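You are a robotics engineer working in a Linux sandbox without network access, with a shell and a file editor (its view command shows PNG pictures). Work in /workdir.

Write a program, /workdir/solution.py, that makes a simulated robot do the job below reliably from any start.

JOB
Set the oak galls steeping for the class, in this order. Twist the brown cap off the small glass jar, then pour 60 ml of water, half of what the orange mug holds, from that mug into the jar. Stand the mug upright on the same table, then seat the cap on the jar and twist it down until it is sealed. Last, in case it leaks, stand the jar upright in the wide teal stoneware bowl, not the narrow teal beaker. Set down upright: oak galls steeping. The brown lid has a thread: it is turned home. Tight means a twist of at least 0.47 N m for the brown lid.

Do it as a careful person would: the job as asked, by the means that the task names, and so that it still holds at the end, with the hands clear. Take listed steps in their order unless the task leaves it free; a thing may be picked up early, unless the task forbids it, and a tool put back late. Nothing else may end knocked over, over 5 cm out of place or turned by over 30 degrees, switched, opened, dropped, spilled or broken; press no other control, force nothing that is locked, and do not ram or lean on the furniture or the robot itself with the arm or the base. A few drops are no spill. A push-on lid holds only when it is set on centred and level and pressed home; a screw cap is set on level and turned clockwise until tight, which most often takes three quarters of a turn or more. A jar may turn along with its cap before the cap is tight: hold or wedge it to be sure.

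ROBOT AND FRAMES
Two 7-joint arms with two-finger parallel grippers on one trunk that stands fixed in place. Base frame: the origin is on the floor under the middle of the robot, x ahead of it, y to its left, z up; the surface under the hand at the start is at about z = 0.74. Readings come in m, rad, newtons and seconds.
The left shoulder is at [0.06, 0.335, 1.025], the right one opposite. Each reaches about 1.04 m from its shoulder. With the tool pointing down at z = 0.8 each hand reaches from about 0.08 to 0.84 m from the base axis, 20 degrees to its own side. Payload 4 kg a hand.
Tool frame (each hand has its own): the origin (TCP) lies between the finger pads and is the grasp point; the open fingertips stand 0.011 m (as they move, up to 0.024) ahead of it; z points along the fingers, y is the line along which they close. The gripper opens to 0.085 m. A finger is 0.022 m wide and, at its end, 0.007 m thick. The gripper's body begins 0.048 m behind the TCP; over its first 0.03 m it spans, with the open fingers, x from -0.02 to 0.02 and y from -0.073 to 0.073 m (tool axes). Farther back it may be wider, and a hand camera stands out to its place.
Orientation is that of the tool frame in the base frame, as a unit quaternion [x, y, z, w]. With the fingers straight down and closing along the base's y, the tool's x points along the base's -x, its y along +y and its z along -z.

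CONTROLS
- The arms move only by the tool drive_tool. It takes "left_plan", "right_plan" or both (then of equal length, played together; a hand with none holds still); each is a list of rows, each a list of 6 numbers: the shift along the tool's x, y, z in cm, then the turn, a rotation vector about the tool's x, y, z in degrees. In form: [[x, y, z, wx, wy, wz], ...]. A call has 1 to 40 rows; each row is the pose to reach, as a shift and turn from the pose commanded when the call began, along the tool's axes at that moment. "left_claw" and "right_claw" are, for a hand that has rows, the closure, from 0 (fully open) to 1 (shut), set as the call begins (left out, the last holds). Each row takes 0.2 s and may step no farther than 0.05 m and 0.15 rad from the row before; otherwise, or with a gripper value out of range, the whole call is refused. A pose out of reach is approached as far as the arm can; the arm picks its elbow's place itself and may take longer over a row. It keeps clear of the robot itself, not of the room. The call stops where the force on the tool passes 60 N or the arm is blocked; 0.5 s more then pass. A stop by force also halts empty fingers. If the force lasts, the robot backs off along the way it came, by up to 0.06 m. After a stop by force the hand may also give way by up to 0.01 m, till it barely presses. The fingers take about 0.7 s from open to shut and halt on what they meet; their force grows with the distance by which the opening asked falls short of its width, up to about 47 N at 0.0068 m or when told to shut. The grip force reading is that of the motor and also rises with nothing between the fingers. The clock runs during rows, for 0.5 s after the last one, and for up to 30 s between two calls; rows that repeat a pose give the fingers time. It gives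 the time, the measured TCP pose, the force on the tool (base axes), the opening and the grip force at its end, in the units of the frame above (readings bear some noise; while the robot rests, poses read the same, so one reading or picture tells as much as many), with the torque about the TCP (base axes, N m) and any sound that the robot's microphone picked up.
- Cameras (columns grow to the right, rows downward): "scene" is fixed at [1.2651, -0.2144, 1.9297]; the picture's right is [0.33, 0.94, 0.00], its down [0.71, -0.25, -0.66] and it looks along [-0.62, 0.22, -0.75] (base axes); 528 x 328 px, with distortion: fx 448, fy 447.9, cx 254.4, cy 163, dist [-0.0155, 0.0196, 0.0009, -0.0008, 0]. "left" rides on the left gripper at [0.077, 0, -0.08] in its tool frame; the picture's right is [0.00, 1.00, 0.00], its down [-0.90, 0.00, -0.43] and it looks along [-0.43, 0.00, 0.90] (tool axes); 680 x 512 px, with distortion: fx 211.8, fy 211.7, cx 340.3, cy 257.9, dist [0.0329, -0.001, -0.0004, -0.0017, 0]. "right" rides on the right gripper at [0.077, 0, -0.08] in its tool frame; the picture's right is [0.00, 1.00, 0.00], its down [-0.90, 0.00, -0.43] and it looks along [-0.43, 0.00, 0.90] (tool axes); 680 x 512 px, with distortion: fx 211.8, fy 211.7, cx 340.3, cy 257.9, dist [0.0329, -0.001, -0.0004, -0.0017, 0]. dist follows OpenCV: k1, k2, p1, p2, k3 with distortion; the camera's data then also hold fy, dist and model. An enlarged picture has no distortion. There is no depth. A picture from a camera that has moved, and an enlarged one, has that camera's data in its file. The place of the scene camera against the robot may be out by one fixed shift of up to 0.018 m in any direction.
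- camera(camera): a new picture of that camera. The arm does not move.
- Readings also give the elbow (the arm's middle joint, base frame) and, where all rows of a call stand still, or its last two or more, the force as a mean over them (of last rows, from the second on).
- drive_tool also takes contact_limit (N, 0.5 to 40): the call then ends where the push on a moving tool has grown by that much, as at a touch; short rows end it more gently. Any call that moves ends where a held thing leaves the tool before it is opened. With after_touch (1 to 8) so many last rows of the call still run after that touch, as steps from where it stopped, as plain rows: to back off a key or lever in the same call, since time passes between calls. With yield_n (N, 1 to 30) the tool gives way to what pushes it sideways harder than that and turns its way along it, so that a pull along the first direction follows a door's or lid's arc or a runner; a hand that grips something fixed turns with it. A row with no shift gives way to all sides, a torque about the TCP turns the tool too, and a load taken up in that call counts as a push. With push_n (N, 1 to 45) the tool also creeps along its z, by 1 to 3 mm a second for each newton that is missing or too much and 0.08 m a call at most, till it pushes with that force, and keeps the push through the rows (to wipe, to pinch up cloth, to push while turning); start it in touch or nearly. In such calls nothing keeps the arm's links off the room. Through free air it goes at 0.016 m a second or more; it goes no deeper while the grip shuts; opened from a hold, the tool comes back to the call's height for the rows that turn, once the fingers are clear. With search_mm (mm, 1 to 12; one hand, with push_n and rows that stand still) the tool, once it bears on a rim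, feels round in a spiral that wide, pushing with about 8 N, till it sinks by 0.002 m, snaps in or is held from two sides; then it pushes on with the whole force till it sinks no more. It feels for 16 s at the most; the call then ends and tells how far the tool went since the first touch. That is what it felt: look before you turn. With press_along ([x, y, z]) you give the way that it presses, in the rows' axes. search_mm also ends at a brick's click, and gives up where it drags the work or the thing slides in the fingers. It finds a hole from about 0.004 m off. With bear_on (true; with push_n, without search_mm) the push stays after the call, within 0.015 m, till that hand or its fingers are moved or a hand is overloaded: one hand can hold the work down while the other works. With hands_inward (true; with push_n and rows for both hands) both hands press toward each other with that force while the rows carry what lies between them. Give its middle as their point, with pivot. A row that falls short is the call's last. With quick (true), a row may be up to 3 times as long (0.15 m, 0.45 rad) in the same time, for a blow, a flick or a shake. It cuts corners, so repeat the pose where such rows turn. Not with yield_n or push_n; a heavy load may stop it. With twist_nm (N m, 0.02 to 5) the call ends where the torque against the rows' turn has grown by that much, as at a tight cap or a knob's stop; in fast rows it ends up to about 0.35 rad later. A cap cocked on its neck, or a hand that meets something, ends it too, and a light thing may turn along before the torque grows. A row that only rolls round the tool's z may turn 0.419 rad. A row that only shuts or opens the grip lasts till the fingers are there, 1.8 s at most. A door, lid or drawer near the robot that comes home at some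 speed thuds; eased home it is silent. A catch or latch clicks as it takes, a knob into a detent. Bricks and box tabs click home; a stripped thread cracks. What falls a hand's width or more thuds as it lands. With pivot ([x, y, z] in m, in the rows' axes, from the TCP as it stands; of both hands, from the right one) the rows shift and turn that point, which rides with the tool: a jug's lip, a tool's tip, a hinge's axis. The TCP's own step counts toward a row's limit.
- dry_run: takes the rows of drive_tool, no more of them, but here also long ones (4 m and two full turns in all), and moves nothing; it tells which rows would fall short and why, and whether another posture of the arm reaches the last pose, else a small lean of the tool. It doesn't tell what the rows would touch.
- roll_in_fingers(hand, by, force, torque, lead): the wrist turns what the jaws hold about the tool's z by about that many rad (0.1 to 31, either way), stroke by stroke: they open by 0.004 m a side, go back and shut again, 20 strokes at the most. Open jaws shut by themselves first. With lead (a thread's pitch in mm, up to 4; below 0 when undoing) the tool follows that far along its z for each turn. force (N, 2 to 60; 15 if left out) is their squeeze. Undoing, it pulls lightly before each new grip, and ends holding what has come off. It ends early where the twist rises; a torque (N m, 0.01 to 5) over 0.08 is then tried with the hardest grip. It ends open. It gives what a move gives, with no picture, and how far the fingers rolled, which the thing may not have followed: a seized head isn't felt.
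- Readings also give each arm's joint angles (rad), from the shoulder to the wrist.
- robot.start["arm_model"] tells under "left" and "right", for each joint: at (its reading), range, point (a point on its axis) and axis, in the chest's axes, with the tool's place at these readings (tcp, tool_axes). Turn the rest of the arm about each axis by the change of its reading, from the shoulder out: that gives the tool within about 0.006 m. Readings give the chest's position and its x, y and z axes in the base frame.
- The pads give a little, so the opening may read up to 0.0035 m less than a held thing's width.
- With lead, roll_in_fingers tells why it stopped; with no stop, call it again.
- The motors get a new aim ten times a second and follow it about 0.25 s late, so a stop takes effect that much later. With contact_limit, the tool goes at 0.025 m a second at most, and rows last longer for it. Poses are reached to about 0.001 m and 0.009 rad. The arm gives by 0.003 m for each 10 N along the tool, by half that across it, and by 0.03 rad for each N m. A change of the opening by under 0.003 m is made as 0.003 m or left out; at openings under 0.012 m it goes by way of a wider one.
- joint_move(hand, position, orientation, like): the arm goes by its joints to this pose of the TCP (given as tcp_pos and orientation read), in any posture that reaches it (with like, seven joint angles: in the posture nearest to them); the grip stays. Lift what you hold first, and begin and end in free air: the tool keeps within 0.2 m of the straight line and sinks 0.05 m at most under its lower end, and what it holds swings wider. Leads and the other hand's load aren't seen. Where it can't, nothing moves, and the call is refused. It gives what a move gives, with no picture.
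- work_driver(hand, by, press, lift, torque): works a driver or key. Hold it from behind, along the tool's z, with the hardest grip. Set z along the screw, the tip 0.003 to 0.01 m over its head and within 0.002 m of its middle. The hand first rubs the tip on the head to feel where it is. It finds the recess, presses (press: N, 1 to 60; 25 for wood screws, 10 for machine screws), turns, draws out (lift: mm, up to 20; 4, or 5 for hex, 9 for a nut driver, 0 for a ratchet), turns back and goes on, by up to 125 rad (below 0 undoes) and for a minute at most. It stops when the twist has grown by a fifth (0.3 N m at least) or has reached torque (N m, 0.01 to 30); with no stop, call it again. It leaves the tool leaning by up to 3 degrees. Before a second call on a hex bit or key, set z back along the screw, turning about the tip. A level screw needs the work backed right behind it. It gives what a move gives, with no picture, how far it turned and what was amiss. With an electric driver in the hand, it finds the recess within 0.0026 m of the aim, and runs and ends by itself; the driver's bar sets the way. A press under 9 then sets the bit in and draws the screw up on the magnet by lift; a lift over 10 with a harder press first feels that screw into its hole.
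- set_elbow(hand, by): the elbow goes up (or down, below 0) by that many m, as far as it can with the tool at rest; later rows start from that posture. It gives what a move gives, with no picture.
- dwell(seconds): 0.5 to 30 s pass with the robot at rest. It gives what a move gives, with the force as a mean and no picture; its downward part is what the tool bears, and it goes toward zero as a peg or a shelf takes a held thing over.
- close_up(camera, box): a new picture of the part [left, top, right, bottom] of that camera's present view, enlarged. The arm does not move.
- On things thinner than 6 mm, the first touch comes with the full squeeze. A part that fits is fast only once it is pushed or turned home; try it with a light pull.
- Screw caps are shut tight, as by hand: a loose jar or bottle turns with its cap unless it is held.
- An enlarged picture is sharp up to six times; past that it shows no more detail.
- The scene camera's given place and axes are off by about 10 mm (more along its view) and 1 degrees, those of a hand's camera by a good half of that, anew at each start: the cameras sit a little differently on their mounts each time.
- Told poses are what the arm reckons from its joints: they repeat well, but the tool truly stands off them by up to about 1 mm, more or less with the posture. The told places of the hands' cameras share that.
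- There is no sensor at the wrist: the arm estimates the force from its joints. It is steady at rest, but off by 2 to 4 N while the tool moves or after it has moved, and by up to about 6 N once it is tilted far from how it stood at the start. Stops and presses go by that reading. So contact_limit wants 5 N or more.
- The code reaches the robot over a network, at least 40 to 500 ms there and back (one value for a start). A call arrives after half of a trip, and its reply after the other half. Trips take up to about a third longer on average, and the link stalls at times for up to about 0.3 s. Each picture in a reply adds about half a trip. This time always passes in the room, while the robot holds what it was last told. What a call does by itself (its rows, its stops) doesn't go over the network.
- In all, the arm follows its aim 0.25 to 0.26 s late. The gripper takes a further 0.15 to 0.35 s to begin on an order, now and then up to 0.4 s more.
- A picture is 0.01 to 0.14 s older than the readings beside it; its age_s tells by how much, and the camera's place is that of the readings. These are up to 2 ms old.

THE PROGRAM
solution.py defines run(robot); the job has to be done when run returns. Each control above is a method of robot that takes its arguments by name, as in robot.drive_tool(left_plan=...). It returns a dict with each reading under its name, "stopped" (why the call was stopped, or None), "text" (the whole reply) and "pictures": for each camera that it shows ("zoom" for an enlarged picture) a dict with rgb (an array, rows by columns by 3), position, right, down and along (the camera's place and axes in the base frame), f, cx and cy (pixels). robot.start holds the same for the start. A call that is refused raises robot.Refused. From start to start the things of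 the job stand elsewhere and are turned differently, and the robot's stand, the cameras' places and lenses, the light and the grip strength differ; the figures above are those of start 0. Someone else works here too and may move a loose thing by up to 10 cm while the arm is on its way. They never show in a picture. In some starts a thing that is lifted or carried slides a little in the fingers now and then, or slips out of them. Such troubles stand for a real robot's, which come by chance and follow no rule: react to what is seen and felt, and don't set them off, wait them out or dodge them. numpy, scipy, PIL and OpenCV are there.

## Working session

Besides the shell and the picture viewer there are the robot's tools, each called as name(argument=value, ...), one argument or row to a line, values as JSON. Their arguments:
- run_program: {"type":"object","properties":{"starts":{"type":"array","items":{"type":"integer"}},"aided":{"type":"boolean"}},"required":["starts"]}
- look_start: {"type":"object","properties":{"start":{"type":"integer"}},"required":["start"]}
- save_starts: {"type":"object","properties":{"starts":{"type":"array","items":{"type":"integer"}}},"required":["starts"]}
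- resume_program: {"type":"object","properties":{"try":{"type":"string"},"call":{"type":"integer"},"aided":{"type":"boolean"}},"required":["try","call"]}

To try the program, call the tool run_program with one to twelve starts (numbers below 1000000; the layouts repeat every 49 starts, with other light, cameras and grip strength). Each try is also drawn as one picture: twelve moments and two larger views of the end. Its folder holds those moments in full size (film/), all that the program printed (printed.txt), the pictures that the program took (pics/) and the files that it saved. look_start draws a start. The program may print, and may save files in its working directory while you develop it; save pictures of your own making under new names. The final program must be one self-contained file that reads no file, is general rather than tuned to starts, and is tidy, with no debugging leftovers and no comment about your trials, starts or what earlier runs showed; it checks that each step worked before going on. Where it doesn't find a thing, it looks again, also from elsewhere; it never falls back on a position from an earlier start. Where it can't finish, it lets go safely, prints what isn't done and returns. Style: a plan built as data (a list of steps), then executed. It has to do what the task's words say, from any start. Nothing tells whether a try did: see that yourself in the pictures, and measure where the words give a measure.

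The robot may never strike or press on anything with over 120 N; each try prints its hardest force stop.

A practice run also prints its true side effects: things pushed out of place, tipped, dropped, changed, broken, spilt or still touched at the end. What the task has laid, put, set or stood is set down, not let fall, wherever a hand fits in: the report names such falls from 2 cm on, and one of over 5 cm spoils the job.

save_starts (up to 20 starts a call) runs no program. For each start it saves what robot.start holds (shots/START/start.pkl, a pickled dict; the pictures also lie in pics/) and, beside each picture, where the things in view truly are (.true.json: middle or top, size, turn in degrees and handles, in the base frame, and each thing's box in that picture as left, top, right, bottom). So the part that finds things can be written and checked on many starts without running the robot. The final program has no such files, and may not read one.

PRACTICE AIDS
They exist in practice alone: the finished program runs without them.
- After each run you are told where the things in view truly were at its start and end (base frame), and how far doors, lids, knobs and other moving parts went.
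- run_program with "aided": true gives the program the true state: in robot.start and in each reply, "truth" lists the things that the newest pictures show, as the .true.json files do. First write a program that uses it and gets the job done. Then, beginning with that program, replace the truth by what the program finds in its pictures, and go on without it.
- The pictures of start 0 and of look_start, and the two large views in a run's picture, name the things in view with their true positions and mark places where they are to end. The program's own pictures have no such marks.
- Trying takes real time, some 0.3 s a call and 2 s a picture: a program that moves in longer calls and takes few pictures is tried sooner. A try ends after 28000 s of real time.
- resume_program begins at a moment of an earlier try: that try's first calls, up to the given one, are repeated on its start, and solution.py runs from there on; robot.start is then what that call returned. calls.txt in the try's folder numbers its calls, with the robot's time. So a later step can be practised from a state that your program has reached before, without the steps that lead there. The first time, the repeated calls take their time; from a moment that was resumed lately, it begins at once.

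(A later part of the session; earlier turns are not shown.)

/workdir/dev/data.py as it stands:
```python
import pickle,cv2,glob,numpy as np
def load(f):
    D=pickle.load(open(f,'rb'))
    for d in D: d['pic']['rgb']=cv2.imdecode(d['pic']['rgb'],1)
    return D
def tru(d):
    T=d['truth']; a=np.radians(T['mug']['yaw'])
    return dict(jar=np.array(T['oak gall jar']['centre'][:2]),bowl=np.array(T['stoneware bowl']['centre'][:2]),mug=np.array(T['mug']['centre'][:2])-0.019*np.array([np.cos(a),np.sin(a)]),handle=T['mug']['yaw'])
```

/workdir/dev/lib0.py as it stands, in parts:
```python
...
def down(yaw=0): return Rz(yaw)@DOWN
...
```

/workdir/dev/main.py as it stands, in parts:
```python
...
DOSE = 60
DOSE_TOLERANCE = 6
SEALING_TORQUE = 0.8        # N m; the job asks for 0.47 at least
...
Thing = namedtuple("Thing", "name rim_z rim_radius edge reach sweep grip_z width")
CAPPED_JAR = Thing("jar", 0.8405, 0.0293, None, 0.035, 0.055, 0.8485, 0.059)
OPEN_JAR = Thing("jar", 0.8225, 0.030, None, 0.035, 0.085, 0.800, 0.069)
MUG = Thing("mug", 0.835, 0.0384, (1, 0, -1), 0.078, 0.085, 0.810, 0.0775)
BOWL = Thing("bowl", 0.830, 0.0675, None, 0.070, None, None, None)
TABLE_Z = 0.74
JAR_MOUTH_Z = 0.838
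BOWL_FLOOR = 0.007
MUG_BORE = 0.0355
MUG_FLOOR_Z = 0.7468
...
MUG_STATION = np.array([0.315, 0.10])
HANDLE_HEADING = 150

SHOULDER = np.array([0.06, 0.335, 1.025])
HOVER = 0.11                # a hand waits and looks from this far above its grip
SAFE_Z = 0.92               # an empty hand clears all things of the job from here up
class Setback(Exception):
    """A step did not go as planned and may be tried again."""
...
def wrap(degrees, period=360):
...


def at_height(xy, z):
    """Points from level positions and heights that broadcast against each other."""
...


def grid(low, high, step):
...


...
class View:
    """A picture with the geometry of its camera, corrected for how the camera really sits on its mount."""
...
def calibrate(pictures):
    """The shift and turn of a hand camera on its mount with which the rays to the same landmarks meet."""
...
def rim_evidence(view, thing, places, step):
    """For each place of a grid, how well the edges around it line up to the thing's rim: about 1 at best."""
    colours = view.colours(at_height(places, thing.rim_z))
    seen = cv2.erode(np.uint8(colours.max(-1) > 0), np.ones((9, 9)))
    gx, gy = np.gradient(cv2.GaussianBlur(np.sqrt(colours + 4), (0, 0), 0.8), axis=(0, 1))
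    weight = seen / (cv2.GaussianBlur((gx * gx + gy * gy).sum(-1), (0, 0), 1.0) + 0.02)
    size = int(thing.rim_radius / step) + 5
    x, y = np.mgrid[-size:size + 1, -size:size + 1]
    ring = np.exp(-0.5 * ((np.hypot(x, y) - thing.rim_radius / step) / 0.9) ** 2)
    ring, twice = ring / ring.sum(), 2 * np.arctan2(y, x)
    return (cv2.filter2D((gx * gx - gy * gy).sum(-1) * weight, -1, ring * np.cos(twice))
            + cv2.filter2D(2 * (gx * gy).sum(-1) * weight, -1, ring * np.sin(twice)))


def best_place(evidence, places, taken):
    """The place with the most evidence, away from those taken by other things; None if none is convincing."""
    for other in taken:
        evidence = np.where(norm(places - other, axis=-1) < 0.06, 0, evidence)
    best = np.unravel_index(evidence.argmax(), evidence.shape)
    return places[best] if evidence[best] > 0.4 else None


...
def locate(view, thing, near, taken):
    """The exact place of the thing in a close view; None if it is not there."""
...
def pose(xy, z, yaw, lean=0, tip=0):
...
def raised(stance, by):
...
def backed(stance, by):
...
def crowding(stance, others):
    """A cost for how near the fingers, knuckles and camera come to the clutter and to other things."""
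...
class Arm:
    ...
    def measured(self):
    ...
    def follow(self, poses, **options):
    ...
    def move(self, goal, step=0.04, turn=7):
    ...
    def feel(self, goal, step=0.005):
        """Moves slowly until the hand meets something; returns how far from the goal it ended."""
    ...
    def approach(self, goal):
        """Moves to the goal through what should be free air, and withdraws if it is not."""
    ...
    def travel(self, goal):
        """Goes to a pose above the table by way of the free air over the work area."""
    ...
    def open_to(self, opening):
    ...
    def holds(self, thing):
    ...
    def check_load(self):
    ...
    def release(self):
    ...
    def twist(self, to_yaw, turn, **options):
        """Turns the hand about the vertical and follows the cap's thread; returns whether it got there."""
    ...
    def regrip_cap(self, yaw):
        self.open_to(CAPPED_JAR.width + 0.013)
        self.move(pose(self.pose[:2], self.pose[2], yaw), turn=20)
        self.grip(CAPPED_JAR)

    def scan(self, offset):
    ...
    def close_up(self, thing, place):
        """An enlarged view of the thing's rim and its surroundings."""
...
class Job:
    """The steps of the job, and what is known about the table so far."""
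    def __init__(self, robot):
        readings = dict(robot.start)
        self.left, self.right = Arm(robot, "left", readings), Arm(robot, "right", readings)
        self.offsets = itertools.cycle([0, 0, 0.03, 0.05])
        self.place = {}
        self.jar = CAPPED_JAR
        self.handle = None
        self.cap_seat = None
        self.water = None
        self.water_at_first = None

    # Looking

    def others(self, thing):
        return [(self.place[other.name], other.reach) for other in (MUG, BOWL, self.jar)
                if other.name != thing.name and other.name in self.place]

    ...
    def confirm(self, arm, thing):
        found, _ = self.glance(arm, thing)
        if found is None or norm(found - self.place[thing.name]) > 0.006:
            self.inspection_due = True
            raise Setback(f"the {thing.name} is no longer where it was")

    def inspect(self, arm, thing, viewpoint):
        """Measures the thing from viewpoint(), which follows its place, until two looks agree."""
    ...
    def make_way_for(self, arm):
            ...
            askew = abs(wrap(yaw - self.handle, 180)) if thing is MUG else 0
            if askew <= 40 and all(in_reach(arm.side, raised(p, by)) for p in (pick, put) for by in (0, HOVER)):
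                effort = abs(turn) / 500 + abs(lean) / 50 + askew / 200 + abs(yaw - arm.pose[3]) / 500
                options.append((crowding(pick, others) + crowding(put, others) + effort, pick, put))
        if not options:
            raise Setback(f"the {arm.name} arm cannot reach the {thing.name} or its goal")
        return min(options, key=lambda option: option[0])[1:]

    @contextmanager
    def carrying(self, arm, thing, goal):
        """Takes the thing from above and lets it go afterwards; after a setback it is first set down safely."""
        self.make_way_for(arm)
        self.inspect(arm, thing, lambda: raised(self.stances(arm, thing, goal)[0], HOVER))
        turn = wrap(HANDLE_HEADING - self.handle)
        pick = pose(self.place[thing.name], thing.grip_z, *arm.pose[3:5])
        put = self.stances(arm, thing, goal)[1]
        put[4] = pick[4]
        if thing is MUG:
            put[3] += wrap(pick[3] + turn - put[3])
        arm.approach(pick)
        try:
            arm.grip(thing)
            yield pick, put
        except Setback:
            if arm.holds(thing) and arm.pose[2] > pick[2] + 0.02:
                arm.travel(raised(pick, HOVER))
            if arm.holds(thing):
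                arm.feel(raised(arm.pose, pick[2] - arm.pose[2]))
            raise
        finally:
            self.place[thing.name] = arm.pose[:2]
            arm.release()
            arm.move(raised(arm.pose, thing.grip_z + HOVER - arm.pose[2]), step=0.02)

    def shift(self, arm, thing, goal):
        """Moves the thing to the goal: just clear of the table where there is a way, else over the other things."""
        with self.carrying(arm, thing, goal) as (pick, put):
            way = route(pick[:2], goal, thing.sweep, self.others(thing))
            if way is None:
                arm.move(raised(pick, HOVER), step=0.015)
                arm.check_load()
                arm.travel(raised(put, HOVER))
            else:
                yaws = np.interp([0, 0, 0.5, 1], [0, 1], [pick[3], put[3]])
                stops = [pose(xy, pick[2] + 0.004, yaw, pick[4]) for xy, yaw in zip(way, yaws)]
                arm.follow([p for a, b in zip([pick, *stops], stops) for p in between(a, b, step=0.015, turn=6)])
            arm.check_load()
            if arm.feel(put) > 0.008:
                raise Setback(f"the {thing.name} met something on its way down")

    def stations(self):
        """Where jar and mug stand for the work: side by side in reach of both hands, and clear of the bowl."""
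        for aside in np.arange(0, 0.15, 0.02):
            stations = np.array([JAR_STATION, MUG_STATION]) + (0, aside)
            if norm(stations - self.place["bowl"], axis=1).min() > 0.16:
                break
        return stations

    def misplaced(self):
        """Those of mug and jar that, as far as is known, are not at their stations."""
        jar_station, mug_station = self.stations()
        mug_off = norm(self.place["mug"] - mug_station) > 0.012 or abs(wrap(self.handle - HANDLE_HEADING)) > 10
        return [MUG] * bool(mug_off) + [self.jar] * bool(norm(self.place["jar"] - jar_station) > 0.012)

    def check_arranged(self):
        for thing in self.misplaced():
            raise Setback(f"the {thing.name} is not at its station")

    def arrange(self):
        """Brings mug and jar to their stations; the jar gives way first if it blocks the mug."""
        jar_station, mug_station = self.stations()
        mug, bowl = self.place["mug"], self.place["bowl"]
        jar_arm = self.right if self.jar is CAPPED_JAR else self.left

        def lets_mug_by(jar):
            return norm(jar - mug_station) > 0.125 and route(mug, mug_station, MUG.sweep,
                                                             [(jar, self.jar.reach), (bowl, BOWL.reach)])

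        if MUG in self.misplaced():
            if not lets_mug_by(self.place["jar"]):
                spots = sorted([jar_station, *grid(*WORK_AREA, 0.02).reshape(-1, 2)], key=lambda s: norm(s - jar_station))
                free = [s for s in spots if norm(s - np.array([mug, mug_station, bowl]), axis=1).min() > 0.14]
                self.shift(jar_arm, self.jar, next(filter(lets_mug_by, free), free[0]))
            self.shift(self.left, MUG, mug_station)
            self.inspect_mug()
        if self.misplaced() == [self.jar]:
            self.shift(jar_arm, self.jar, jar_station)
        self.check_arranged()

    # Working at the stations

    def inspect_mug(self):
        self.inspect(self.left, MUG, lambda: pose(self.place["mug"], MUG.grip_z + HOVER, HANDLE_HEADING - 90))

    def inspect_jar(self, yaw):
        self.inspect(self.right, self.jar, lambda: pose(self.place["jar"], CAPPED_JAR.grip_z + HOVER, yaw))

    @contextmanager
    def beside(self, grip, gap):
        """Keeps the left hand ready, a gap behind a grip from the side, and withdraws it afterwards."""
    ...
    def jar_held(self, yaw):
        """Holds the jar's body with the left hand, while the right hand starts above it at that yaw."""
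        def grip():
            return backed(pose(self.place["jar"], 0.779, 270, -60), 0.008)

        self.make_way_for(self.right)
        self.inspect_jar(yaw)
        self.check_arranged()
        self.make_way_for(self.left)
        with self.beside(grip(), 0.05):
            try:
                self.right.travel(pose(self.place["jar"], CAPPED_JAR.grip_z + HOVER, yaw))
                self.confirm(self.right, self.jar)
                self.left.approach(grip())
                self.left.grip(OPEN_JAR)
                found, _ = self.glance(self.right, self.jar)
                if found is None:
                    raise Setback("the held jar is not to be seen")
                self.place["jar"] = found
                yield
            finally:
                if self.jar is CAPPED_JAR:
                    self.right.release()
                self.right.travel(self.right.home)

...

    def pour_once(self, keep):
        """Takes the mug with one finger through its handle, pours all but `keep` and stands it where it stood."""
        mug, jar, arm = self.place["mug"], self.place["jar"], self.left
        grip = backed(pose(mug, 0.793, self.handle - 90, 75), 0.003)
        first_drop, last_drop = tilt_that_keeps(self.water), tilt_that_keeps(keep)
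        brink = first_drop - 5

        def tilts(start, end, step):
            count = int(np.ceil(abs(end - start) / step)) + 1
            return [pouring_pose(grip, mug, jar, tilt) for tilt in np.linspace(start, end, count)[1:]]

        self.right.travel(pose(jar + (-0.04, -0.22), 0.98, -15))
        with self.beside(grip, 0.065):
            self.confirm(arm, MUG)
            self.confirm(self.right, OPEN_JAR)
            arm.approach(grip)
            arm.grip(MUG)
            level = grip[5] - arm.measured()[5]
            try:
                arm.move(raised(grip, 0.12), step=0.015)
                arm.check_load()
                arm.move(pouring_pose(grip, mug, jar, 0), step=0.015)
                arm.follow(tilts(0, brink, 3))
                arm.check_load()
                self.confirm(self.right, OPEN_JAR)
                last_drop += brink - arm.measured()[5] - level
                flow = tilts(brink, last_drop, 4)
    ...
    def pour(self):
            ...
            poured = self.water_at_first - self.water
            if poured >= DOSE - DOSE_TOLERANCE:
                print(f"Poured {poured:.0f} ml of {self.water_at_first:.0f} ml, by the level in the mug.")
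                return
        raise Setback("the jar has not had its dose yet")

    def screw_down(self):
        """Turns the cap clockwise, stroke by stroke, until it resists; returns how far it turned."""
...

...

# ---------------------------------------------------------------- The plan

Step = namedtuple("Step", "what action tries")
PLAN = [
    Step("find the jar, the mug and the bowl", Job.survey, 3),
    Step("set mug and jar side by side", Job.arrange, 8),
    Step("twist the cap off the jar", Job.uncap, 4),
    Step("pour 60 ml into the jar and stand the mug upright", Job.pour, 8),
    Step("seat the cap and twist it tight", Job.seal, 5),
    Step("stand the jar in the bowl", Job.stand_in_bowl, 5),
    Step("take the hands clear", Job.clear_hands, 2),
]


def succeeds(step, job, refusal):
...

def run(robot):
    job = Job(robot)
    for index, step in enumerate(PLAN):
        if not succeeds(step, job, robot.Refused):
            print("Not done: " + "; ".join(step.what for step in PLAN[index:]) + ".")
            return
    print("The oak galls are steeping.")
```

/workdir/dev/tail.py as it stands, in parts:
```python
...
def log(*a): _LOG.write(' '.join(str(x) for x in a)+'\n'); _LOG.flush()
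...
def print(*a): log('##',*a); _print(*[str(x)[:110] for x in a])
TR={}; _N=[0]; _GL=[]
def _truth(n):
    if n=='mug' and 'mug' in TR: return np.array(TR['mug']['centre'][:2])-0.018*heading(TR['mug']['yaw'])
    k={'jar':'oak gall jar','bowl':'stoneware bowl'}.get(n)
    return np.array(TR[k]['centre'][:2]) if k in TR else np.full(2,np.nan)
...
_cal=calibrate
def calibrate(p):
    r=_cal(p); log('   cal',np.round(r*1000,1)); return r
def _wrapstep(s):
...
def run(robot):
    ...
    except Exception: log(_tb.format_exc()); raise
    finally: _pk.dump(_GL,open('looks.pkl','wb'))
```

View /workdir/dev/m.png

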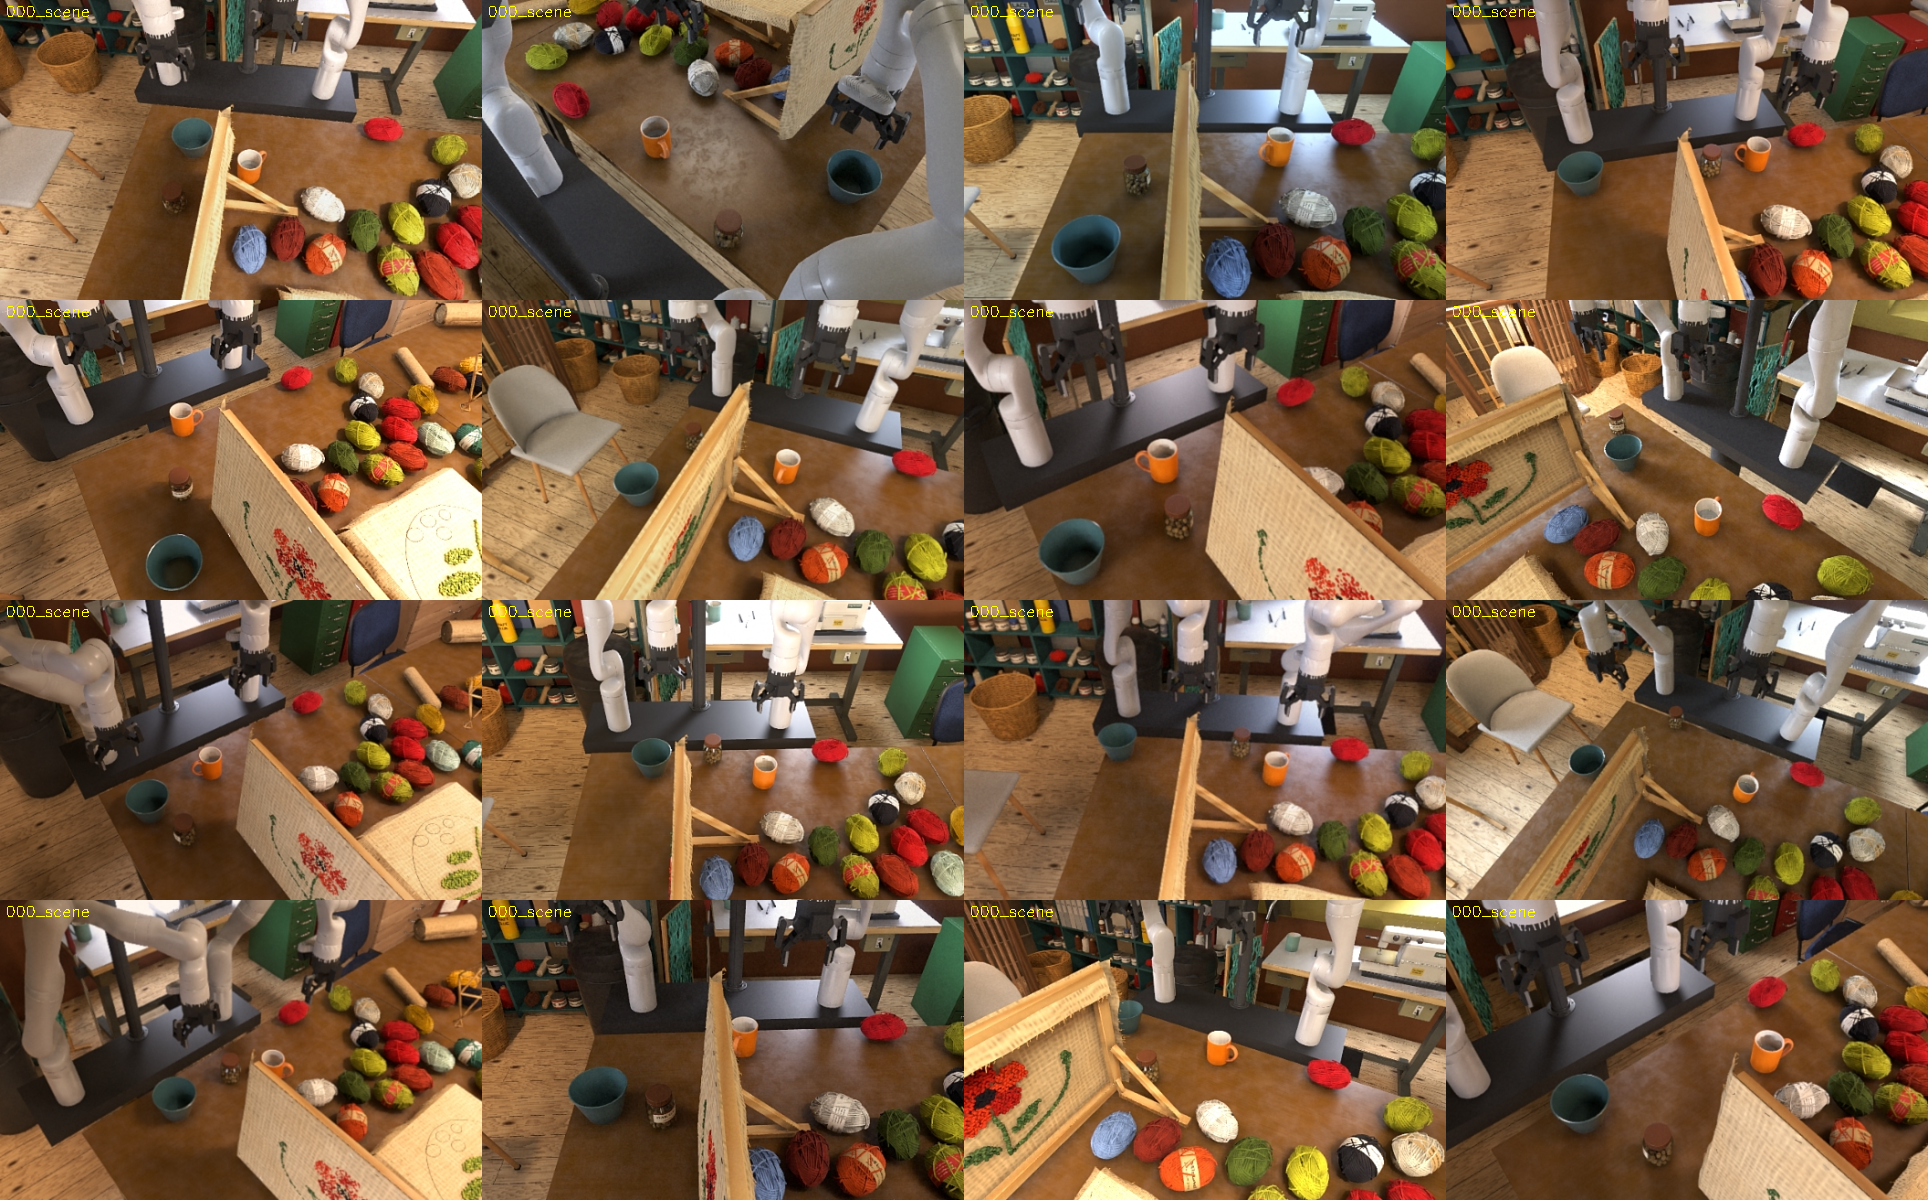

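```bash
cd /workdir/dev; cat > t6.py <<'EOF'
import data,glob,numpy as np,cv2,main as M
from numpy.linalg import norm
def rim_evidence(view, thing, places, step):
    colours = view.colours(M.at_height(places, thing.rim_z))
    seen = cv2.erode(np.uint8(colours.max(-1) > 0), np.ones((9, 9)))
    gx, gy = np.gradient(cv2.GaussianBlur(np.sqrt(colours + 4), (0, 0), 0.8), axis=(0, 1))
    if thing.edge is None:
        order, slope = 2, ((gx + 1j * gy) ** 2).sum(-1) / (cv2.GaussianBlur((gx * gx + gy * gy).sum(-1), (0, 0), 1) + 0.02)
    else:
        order, slope = 1, (gx + 1j * gy) @ thing.edge
        slope /= np.hypot(abs(slope), 0.1)
    size = int(thing.rim_radius / step) + 5
    x, y = np.mgrid[-size:size + 1, -size:size + 1]
    ring = np.exp(-0.5 * ((np.hypot(x, y) - thing.rim_radius / step) / 0.9) ** 2)
    ring = ring / ring.sum() * np.exp(1j * order * np.arctan2(y, x))
    return cv2.filter2D(slope.real * seen, -1, ring.real) + cv2.filter2D(slope.imag * seen, -1, ring.imag)
for f in sorted(glob.glob('/workdir/runs/028_*/data.pkl')):
    D=data.load(f); S=[d for d in D if d['tag']=='survey']
    T=data.tru(S[-1]); views=[]
    for h in('left','right'):
        P=[d['pic'] for d in S if d['hand']==h]; e=M.calibrate(P); views+=[M.View(p,e) for p in P]
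    places=M.grid((0.15,-0.55),(0.88,0.5),0.002); o=[]
    for th,t in [(M.MUG,T['mug']),(M.MUG._replace(edge=None),T['mug']),(M.CAPPED_JAR,T['jar']),(M.CAPPED_JAR._replace(edge=(-1,2,-1)),T['jar']),(M.OPEN_JAR._replace(rim_z=0.8235,rim_radius=0.0297,edge=(-1,2,-1)),T['jar']),(M.CAPPED_JAR._replace(rim_z=0.755),T['jar'])]:
        ev=[cv2.dilate(rim_evidence(v,th,places,0.002),np.ones((3,3))) for v in views]
        a=cv2.GaussianBlur(np.sort(ev,0)[-max(2,len(views)//3):].mean(0),(0,0),1)
        d=norm(places-t,axis=-1); 
        far=(d>0.015)
        if th.name!='mug': far&=(norm(places-T['mug'],axis=-1)>0.06)&(norm(places-T['bowl'],axis=-1)>0.06)
        o.append(f"{a[d<0.005].max():.2f}/{a[far].max():.2f}")
    print(f.split('/')[-2],*o)
EOF
python t6.py
```

```text
028_start1 0.91/0.59 1.03/0.67 0.56/0.51 0.53/0.63 0.49/0.62 0.26/0.56
028_start11 0.94/0.53 1.04/0.55 0.75/0.48 0.87/0.56 0.74/0.69 0.33/0.60
028_start12 0.90/0.58 1.02/0.66 0.99/0.46 0.87/0.55 0.73/0.65 0.34/0.52
028_start17 0.94/0.58 1.02/0.68 0.87/0.47 0.79/0.56 0.64/0.65 0.42/0.60
028_start21 0.95/0.56 1.04/0.64 0.90/0.45 0.90/0.57 0.80/0.62 0.44/0.63
028_start31 0.93/0.51 1.06/0.63 0.64/0.47 0.47/0.58 0.56/0.56 0.35/0.48
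028_start33 0.75/0.59 1.03/0.64 0.88/0.49 0.76/0.55 0.56/0.62 0.34/0.53
028_start38 0.93/0.45 1.04/0.63 0.93/0.53 0.83/0.56 0.60/0.70 0.29/0.48
028_start42 0.95/0.55 1.04/0.70 0.86/0.50 0.87/0.52 0.80/0.62 0.42/0.51
028_start44 0.82/0.54 1.01/0.66 0.86/0.44 0.86/0.55 0.71/0.63 0.31/0.51
028_start45 0.95/0.56 1.04/0.62 0.75/0.50 0.90/0.56 0.79/0.71 0.40/0.49
028_start48 0.95/0.61 1.01/0.70 0.86/0.46 0.87/0.52 0.77/0.68 0.54/0.48
```

```bash
cd /workdir/dev; cat > t7.py <<'EOF'
import data,glob,numpy as np,cv2,main as M,pickle,os
from numpy.linalg import norm
src=open('t6.py').read().split('for f in sorted')[0]; exec(src)
if not os.path.exists('cal28.pkl'):
    C={}
    for f in sorted(glob.glob('/workdir/runs/028_*/data.pkl')):
        D=data.load(f); S=[d for d in D if d['tag']=='survey']
        C[f]={h:M.calibrate([d['pic'] for d in S if d['hand']==h]) for h in('left','right')}
    pickle.dump(C,open('cal28.pkl','wb'))
C=pickle.load(open('cal28.pkl','rb'))
ims=[]
for f in C:
    D=data.load(f); S=[d for d in D if d['tag']=='survey']
    T=data.tru(S[-1]); views=[M.View(d['pic'],C[f][d['hand']]) for d in S]
    places=M.grid((0.15,-0.55),(0.88,0.5),0.002); o=[]
    th,t=M.CAPPED_JAR,T['jar']
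    ev=[cv2.dilate(rim_evidence(v,th,places,0.002),np.ones((3,3))) for v in views]
    a=cv2.GaussianBlur(np.sort(ev,0)[-max(2,len(views)//3):].mean(0),(0,0),1)
    d=norm(places-t,axis=-1); far=(d>0.015)&(norm(places-T['mug'],axis=-1)>0.06)&(norm(places-T['bowl'],axis=-1)>0.06)
    b=np.unravel_index((a*far).argmax(),a.shape); bt=np.unravel_index((a*(d<0.005)).argmax(),a.shape)
    print(f.split('/')[-2],t,places[b],np.round([e[bt] for e in ev],2),np.round([e[b] for e in ev],2))
    if '_start1/' in f or '_start31' in f:
        P=M.grid(t-0.06,t+0.06,0.0006)
        ims.append(np.hstack([np.uint8(v.colours(M.at_height(P,0.8405)))[:200,:200,::-1] for v in views]))
cv2.imwrite('m.png',np.vstack(ims))
EOF
python t7.py
```

```text
028_start1 [ 0.649 -0.166] [0.638 0.226] [0.   0.   0.   0.   0.36 0.8  0.   0.35] [ 0.06  0.52  0.    0.53  0.    0.   -0.    0.  ]
028_start11 [ 0.394 -0.106] [ 0.51  -0.108] [0.3  0.81 0.74 0.06 0.62 0.69 0.63 0.68] [ 0.04  0.32  0.23 -0.02  0.6  -0.    0.38  0.04]
028_start12 [ 0.558 -0.148] [0.556 0.096] [ 0.33  0.64  0.96 -0.    0.92  1.1   0.78  0.53] [ 0.05  0.06  0.12  0.42  0.54 -0.03 -0.   -0.11]
028_start17 [0.558 0.094] [0.686 0.178] [0.92 0.64 0.69 0.86 0.73 0.88 0.8  0.07] [0.17 0.3  0.   0.67 0.   0.   0.   0.  ]
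028_start21 [ 0.487 -0.124] [0.308 0.422] [0.14 0.91 0.92 0.   0.92 0.9  0.83 0.63] [0.41 0.02 0.02 0.52 0.   0.   0.13 0.  ]
028_start31 [ 0.663 -0.124] [0.68  0.224] [0.5  0.52 0.   0.   0.79 0.48 0.   0.1 ] [0.06 0.43 0.   0.53 0.   0.   0.   0.  ]
028_start33 [ 0.26  -0.089] [0.488 0.024] [ 0.    0.9   0.62  0.35 -0.    0.92  0.89  0.1 ] [ 0.03  0.12 -0.03  0.82  0.02 -0.03  0.2   0.11]
028_start38 [0.571 0.04 ] [0.364 0.018] [0.81 0.97 0.51 0.79 0.99 0.88 0.69 0.15] [-0.04  0.33  0.37  0.76  0.09 -0.09  0.13 -0.03]
028_start42 [0.483 0.115] [0.634 0.46 ] [0.91 0.51 0.85 0.76 0.38 0.77 0.87 0.  ] [0.49 0.07 0.   0.55 0.   0.   0.   0.  ]
028_start44 [ 0.332 -0.065] [0.678 0.416] [0.02 0.82 0.89 0.04 0.45 0.71 0.89 0.53] [ 0.43 -0.05  0.    0.49  0.    0.    0.    0.  ]
028_start45 [0.353 0.137] [0.64  0.228] [0.61 0.69 0.81 0.39 0.   0.76 0.65 0.01] [-0.09  0.54  0.    0.52  0.    0.    0.    0.  ]
028_start48 [ 0.535 -0.066] [0.482 0.268] [0.64 0.9  0.77 0.01 0.88 0.77 0.47 0.81] [ 0.24  0.73  0.18  0.19  0.    0.   -0.04  0.  ]
```

View /workdir/dev/m.png

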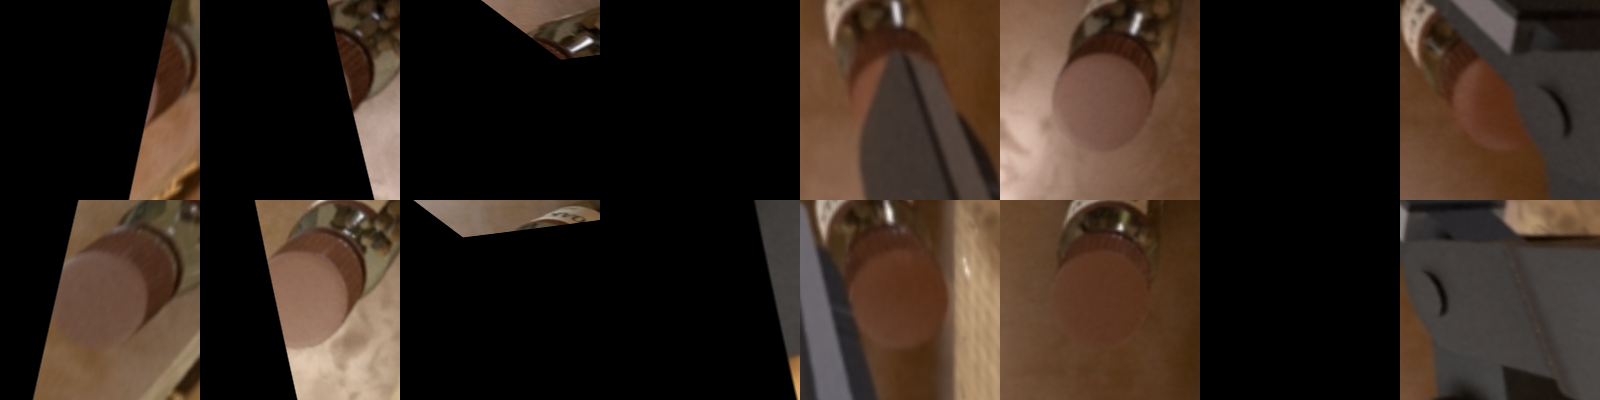

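```bash
cd /workdir/dev; cp main.py main_v1.py; python - <<'EOF'
s=open('main.py').read()
def rep(a,b,n=1):
    global s
    assert s.count(a)==n,(s.count(a),a)
    s=s.replace(a,b)
rep('''OPEN_JAR = Thing("jar", 0.8225, 0.030, None, 0.035, 0.085, 0.800, 0.069)
''','''OPEN_JAR = Thing("jar", 0.8235, 0.0297, (-1, 2, -1), 0.035, 0.085, 0.800, 0.069)
CAP = Thing("cap", 0.755, 0.0293, None, 0.030, 0.055, 0.7625, 0.059)
''')
rep('''JAR_MOUTH_Z = 0.838
''','''JAR_MOUTH_Z = 0.838
CAP_SEAT_Z = 0.8515         # the height of the hand when the cap in it rests on the start of the thread
''')
rep('''HANDLE_HEADING = 150
''','''HANDLE_HEADING = 150
CAP_YAWS = -140, -40        # a stroke that undoes the cap turns the right hand from one to the other
''')
a=s.index('    weight = seen / (cv2'); b=s.index('def best_place')
s=s[:a]+'''    if thing.edge is None:
        power = cv2.GaussianBlur((gx * gx + gy * gy).sum(-1), (0, 0), 1)
        order, slope = 2, ((gx + 1j * gy) ** 2).sum(-1) / (power + 0.02)
    else:
        order, slope = 1, (gx + 1j * gy) @ thing.edge
        slope /= np.hypot(abs(slope), 0.1)
    size = int(thing.rim_radius / step) + 5
    x, y = np.mgrid[-size:size + 1, -size:size + 1]
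    ring = np.exp(-0.5 * ((np.hypot(x, y) - thing.rim_radius / step) / 0.9) ** 2)
    ring = ring / ring.sum() * np.exp(1j * order * np.arctan2(y, x))
    return cv2.filter2D(slope.real * seen, -1, ring.real) + cv2.filter2D(slope.imag * seen, -1, ring.imag)


'''+s[b:]
rep('''        self.open_to(CAPPED_JAR.width + 0.013)
        self.move(pose(self.pose[:2], self.pose[2], yaw), turn=20)
        self.grip(CAPPED_JAR)
''','''        self.open_to(CAP.width + 0.013)
        self.move(pose(self.pose[:2], self.pose[2], yaw), turn=20)
        self.grip(CAP)
''')
rep('''        self.water_at_first = None

''','''        self.water_at_first = None
        self.poured = False

''')
rep('''for other in (MUG, BOWL, self.jar)
''','''for other in (MUG, BOWL, CAP, self.jar)
''')
rep('''            self.inspection_due = True
''','')
rep('''        mug_off = norm(self.place["mug"] - mug_station) > 0.012 or abs(wrap(self.handle - HANDLE_HEADING)) > 10
''','''        turned = abs(wrap(self.handle - HANDLE_HEADING)) > 15 and not self.poured
        mug_off = norm(self.place["mug"] - mug_station) > 0.02 or turned
''')
rep('''    def inspect_jar(self, yaw):
        self.inspect(self.right, self.jar, lambda: pose(self.place["jar"], CAPPED_JAR.grip_z + HOVER, yaw))
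''','''    def over_jar(self):
        """Where the right hand looks at the jar from: higher if it has to see past the cap."""
        if self.jar is CAPPED_JAR:
            return pose(self.place["jar"], CAPPED_JAR.grip_z + HOVER, CAP_YAWS[0])
        return pose(self.place["jar"], CAPPED_JAR.grip_z + HOVER + 0.04, CAP_YAWS[1])

    def inspect_jar(self):
        self.make_way_for(self.right)
        self.inspect(self.right, self.jar, self.over_jar)
''')
rep('''    def inspect_mug(self):
''','''    def inspect_mug(self):
        self.make_way_for(self.left)
''')
a=s.index('    @contextmanager\n    def jar_held'); b=s.index('    def pour_once')
s=s[:a]+'''    @contextmanager
    def jar_held(self):
        """Holds the jar's body with the left hand, while the right hand starts above it."""
        self.inspect_jar()
        self.check_arranged()
        self.make_way_for(self.left)
        grip = backed(pose(self.place["jar"], 0.779, 270, -60), 0.008)
        with self.beside(grip, 0.05):
            try:
                self.right.travel(self.over_jar())
                self.confirm(self.right, self.jar)
                self.left.approach(grip)
                self.left.grip(OPEN_JAR)
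                self.confirm(self.right, self.jar)
                yield
            finally:
                if self.jar is CAPPED_JAR:
                    self.right.release()
                self.right.travel(self.right.home)

    def unscrew(self):
        """With the jar held and the right hand around the cap: twists the cap off and lifts it."""
        arm = self.right
        for _ in range(5):
            arm.regrip_cap(CAP_YAWS[0])
            if not arm.twist(CAP_YAWS[1], turn=7):
                raise Setback("the cap does not turn")
        seat = arm.pose
        if arm.feel(raised(seat, 0.03)) > 0.002:
            arm.move(seat, step=0.005)
            raise Setback("the cap has not come free")
        arm.check_load()
        self.jar = OPEN_JAR
        arm.move(self.over_jar(), step=0.02)
        self.confirm(arm, OPEN_JAR)
        self.cap_offset = seat[:2] - self.place["jar"]

    def uncap(self):
        if self.jar is CAPPED_JAR:
            self.arrange()
            with self.jar_held():
                self.right.approach(pose(self.place["jar"], CAPPED_JAR.grip_z, CAP_YAWS[0]))
                self.unscrew()

    def parking_place(self):
        """The free spot of the table in front of the right hand that is farthest from the other things."""
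        spots = grid((0.32, -0.26), (0.49, -0.09), 0.02).reshape(-1, 2)
        return max(spots, key=lambda spot: min(norm(spot - place) - reach for place, reach in self.others(CAP)))

    def park_cap(self):
        """Lays the cap on the table if the right hand has it."""
        arm = self.right
        if arm.load is CAP:
            self.make_way_for(arm)
            self.place["cap"] = self.parking_place()
            arm.travel(pose(self.place["cap"], SAFE_Z, CAP_YAWS[1]))
            if self.left.readings["right_grip_width"] > CAP.width - 0.006:
                arm.feel(pose(self.place["cap"], CAP.grip_z - 0.002, CAP_YAWS[1]))
            arm.release()
            arm.travel(arm.home)

    def fetch_cap(self):
        """Takes the cap from the table, level and centred in the right hand."""
        arm = self.right
        self.make_way_for(arm)
        for _ in range(2):
            self.inspect(arm, CAP, lambda: pose(self.place["cap"], SAFE_Z, CAP_YAWS[1]))
            if crowding(pose(self.place["cap"], CAP.grip_z, CAP_YAWS[1]), self.others(CAP)) == 0:
                break
            self.shift(arm, CAP, self.parking_place())
        arm.approach(pose(self.place["cap"], CAP.grip_z, CAP_YAWS[1]))
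        arm.grip(CAP)
        del self.place["cap"]
        self.cap_offset = np.zeros(2)

'''+s[b:]
rep('''        if found is None or norm(found - self.place[thing.name]) > 0.006:
            raise Setback(f"the {thing.name} is no longer where it was")
''','''        if found is None or norm(found - self.place[thing.name]) > 0.006:
            raise Setback(f"the {thing.name} is no longer where it was")
        self.place[thing.name] = found
''')
rep('''        self.cap_seat = None
''','''        self.cap_offset = np.zeros(2)
''')
rep('''            if self.left.readings["right_grip_width"] > CAP.width - 0.006:
''','''            if arm.holds(CAP):
''')
rep('''        self.right.travel(pose(jar + (-0.04, -0.22), 0.98, -15))
''','''        def rim_in_hand():
            carried = arm.measured()[:3] - grip[:3]
            lifted, expected = MUG._replace(rim_z=MUG.rim_z + carried[2]), mug + carried[:2]
            found = locate(arm.close_up(lifted, expected), lifted, expected, [])
            if found is None:
                raise Setback("the mug is not to be seen in the hand")
            return found - expected

        self.right.travel(pose(jar + (-0.04, -0.22), 0.98, -15))
''')
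rep('''            level = grip[5] - arm.measured()[5]
''','''            level, rim = grip[5] - arm.measured()[5], rim_in_hand()
''')
rep('''                arm.follow(tilts(0, brink, 3))
''','''                if norm(rim_in_hand() - rim) > 0.004:
                    raise Setback("the mug has slid in the fingers")
                arm.follow(tilts(0, brink, 3))
''')
rep('''            self.make_way_for(self.right)
            self.inspect_jar(-40)
            self.make_way_for(self.left)
            self.inspect_mug()
''','''            self.inspect_jar()
            self.inspect_mug()
''')
rep('''            if poured >= DOSE - DOSE_TOLERANCE:
''','''            if poured >= DOSE - DOSE_TOLERANCE:
                self.poured = True
''')
a=s.index('    def screw_down'); b=s.index('# ---------------------------------------------------------------- The plan')
s=s[:a]+'''    def seat_cap(self):
        """Lowers the cap onto the neck of the held jar, where it must come to rest at the start of the thread."""
        arm = self.right
        seat = pose(self.place["jar"] + self.cap_offset, CAP_SEAT_Z, CAP_YAWS[1])
        arm.move(raised(seat, 0.02), step=0.02)
        arm.feel(raised(seat, -0.007), step=0.002)
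        if abs(arm.measured()[2] - seat[2]) > 0.003 or not arm.holds(CAP):
            raise Setback("the cap does not settle on the neck")
        arm.move(seat)
        self.jar = CAPPED_JAR

    def screw_down(self):
        """Turns the cap clockwise, stroke by stroke, until it resists; returns how far it turned."""
        arm, turned = self.right, 0
        for _ in range(7):
            free = arm.twist(CAP_YAWS[0], turn=2.5, twist_nm=SEALING_TORQUE)
            turned += CAP_YAWS[1] - arm.pose[3]
            if not free:
                return turned
            arm.regrip_cap(CAP_YAWS[1])
        raise Setback("the cap does not get tight")

    def seal(self):
        """Seats the cap and tightens it until a fresh grip no longer turns it; a cap that fails is laid down."""
        arm = self.right
        if self.jar is OPEN_JAR and not (self.cap_is_true and arm.holds(CAP)):
            self.park_cap()
            self.fetch_cap()
        self.arrange()
        with self.jar_held():
            if self.jar is OPEN_JAR:
                self.cap_is_true = False
                self.seat_cap()
                if self.screw_down() < 150:
                    self.unscrew()
                    raise Setback("the cap jammed on its thread")
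            else:
                arm.approach(pose(self.place["jar"], CAPPED_JAR.grip_z, CAP_YAWS[0]))
            for _ in range(3):
                arm.regrip_cap(CAP_YAWS[1])
                if self.screw_down() < 45:
                    self.left.check_load()
                    return
            raise Setback("the cap does not stay tight")

    def stand_in_bowl(self):
        arm, floor_z = self.right, CAPPED_JAR.grip_z + BOWL_FLOOR
        if norm(self.place["jar"] - self.place["bowl"]) > 0.02:
            with self.carrying(arm, CAPPED_JAR, self.place["bowl"]) as (pick, put):
                arm.move(raised(pick, HOVER), step=0.015)
                arm.check_load()
                self.inspect(arm, BOWL, lambda: pose(self.place["bowl"], floor_z + HOVER, *put[3:5]))
                arm.check_load()
                arm.move(pose(self.place["bowl"], floor_z + HOVER, *put[3:5]))
                if arm.feel(pose(self.place["bowl"], floor_z - 0.002, *put[3:5])) > 0.008:
                    raise Setback("the jar met something on its way into the bowl")
                arm.check_load()
        standing = CAPPED_JAR._replace(rim_z=CAPPED_JAR.rim_z + BOWL_FLOOR)
        found = locate(arm.close_up(standing, self.place["bowl"]), standing, self.place["bowl"], [])
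        if found is None or norm(found - self.place["bowl"]) > 0.015:
            raise Setback("the jar is not seen standing in the bowl")

    def let_go(self):
        """Leaves nothing in the hands and takes them clear."""
        for arm in (self.left, self.right):
            arm.travel(arm.home)
        self.park_cap()


'''+s[b:]
rep('''        self.cap_offset = np.zeros(2)
        self.water = None
''','''        self.cap_offset = np.zeros(2)
        self.cap_is_true = True
        self.water = None
''')
rep('''        del self.place["cap"]
        self.cap_offset = np.zeros(2)
''','''        del self.place["cap"]
        self.cap_offset, self.cap_is_true = np.zeros(2), True
''')
rep('''    Step("take the hands clear", Job.clear_hands, 2),
]
''',''']
LET_GO = Step("let go and take the hands clear", Job.let_go, 3)
''')
a=s.index('def run(robot)')
s=s[:a]+'''def run(robot):
    job = Job(robot)
    remaining = list(itertools.dropwhile(lambda step: succeeds(step, job, robot.Refused), PLAN))
    if not succeeds(LET_GO, job, robot.Refused):
        remaining.append(LET_GO)
    if remaining:
        print("Not done: " + "; ".join(step.what for step in remaining) + ".")
    else:
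        print("The oak galls are steeping.")
'''
open('main.py','w').write(s)
t=open('tail.py').read()
t=t.replace("k={'jar':'oak gall jar','bowl':'stoneware bowl'}","k={'jar':'oak gall jar','bowl':'stoneware bowl','cap':'brown lid'}")
t=t.replace('''    r=_cal(p); log('   cal',np.round(r*1000,1)); return r''','''    r=_cal(p); log('   cal',np.round(r*1000,1)); _SV.append(dict(cal=r,truth=dict(TR),pics=[{**q,'rgb':cv2.imencode('.png',q['rgb'])[1]} for q in p])); return r''')
t=t.replace("_GL=[]","_GL=[]; _SV=[]")
t=t.replace("finally: _pk.dump(_GL,open('looks.pkl','wb'))","finally: _pk.dump(_GL,open('looks.pkl','wb')); _pk.dump(_SV,open('survey.pkl','wb'))")
open('tail.py','w').write(t)
EOF
cd ..; cat dev/main.py dev/tail.py > solution.py; python -c "import ast;ast.parse(open('solution.py').read())"
```

```text
(no output)
```

run_program(
  starts=[14,0],
  aided=true,
)

```text
start 14: the program ran to its end; ended at 535 s after 201 calls; force stops 0; side effects: none; picture: runs/030_start14/film.png
truly, at the start (base frame, m): oak gall jar middle [0.431, -0.117, 0.789], turned 166.0 degrees; mug middle [0.331, 0.215, 0.787], turned -91.0 degrees; stoneware bowl middle [0.602, -0.295, 0.786], turned -117.0 degrees; brown lid middle [0.431, -0.117, 0.834], turned 166.0 degrees; yarn ball middle [0.66, 0.192, 0.78], turned -120.0 degrees
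truly, at the end (base frame, m): oak gall jar middle [0.6, -0.296, 0.793], turned 161.0 degrees; mug middle [0.297, 0.111, 0.787], turned 148.0 degrees; stoneware bowl middle [0.602, -0.295, 0.786], turned -117.0 degrees; yarn ball middle [0.325, 0.43, 0.78], turned -100.0 degrees; brown lid middle [0.6, -0.296, 0.838], turned -52.0 degrees; yarn ball middle [0.591, 0.542, 0.78], turned 160.0 degrees; yarn ball middle [0.391, 0.645, 0.78], turned 135.0 degrees; yarn ball middle [0.688, 0.437, 0.78], turned 180.0 degrees; yarn ball middle [0.66, 0.192, 0.78], turned -120.0 degrees; yarn ball middle [0.515, 0.66, 0.78], turned 145.0 degrees; yarn ball middle [0.727, 0.307, 0.78], turned 160.0 degrees
Poured 59 ml of 124 ml, by the level in the mug.
Setback in 'seat the cap and twist it tight': the cap does not settle on the neck
Setback in 'stand the jar in the bowl': the left arm stopped short (out of reach)
The oak galls are steeping.

start 0: the program ran to its end; ended at 511 s after 206 calls; force stops 0; side effects: none; picture: runs/030_start0/film.png
truly, at the start (base frame, m): oak gall jar middle [0.309, -0.022, 0.789], turned -60.0 degrees; mug middle [0.402, 0.128, 0.787], turned 113.0 degrees; far class table top [0.85, 0.225, 0.74], turned 180.0 degrees; stoneware bowl middle [0.525, -0.185, 0.786], turned -90.0 degrees; brown lid middle [0.309, -0.022, 0.834], turned -60.0 degrees
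truly, at the end (base frame, m): oak gall jar middle [0.524, -0.184, 0.793], turned -61.0 degrees; mug middle [0.303, 0.107, 0.787], turned 150.0 degrees; far class table top [0.85, 0.225, 0.74], turned 180.0 degrees; stoneware bowl middle [0.525, -0.185, 0.786], turned -90.0 degrees; brown lid middle [0.524, -0.184, 0.838], turned 172.0 degrees; yarn ball middle [0.325, 0.48, 0.78], turned -100.0 degrees; yarn ball middle [0.66, 0.242, 0.78], turned -120.0 degrees; yarn ball middle [0.591, 0.592, 0.78], turned 160.0 degrees; yarn ball middle [0.688, 0.487, 0.78], turned 180.0 degrees; yarn ball middle [0.727, 0.357, 0.78], turned 160.0 degrees; yarn ball middle [0.391, 0.695, 0.78], turned 135.0 degrees
Poured 63 ml of 122 ml, by the level in the mug.
Setback in 'seat the cap and twist it tight': the cap does not settle on the neck
The oak galls are steeping.
```

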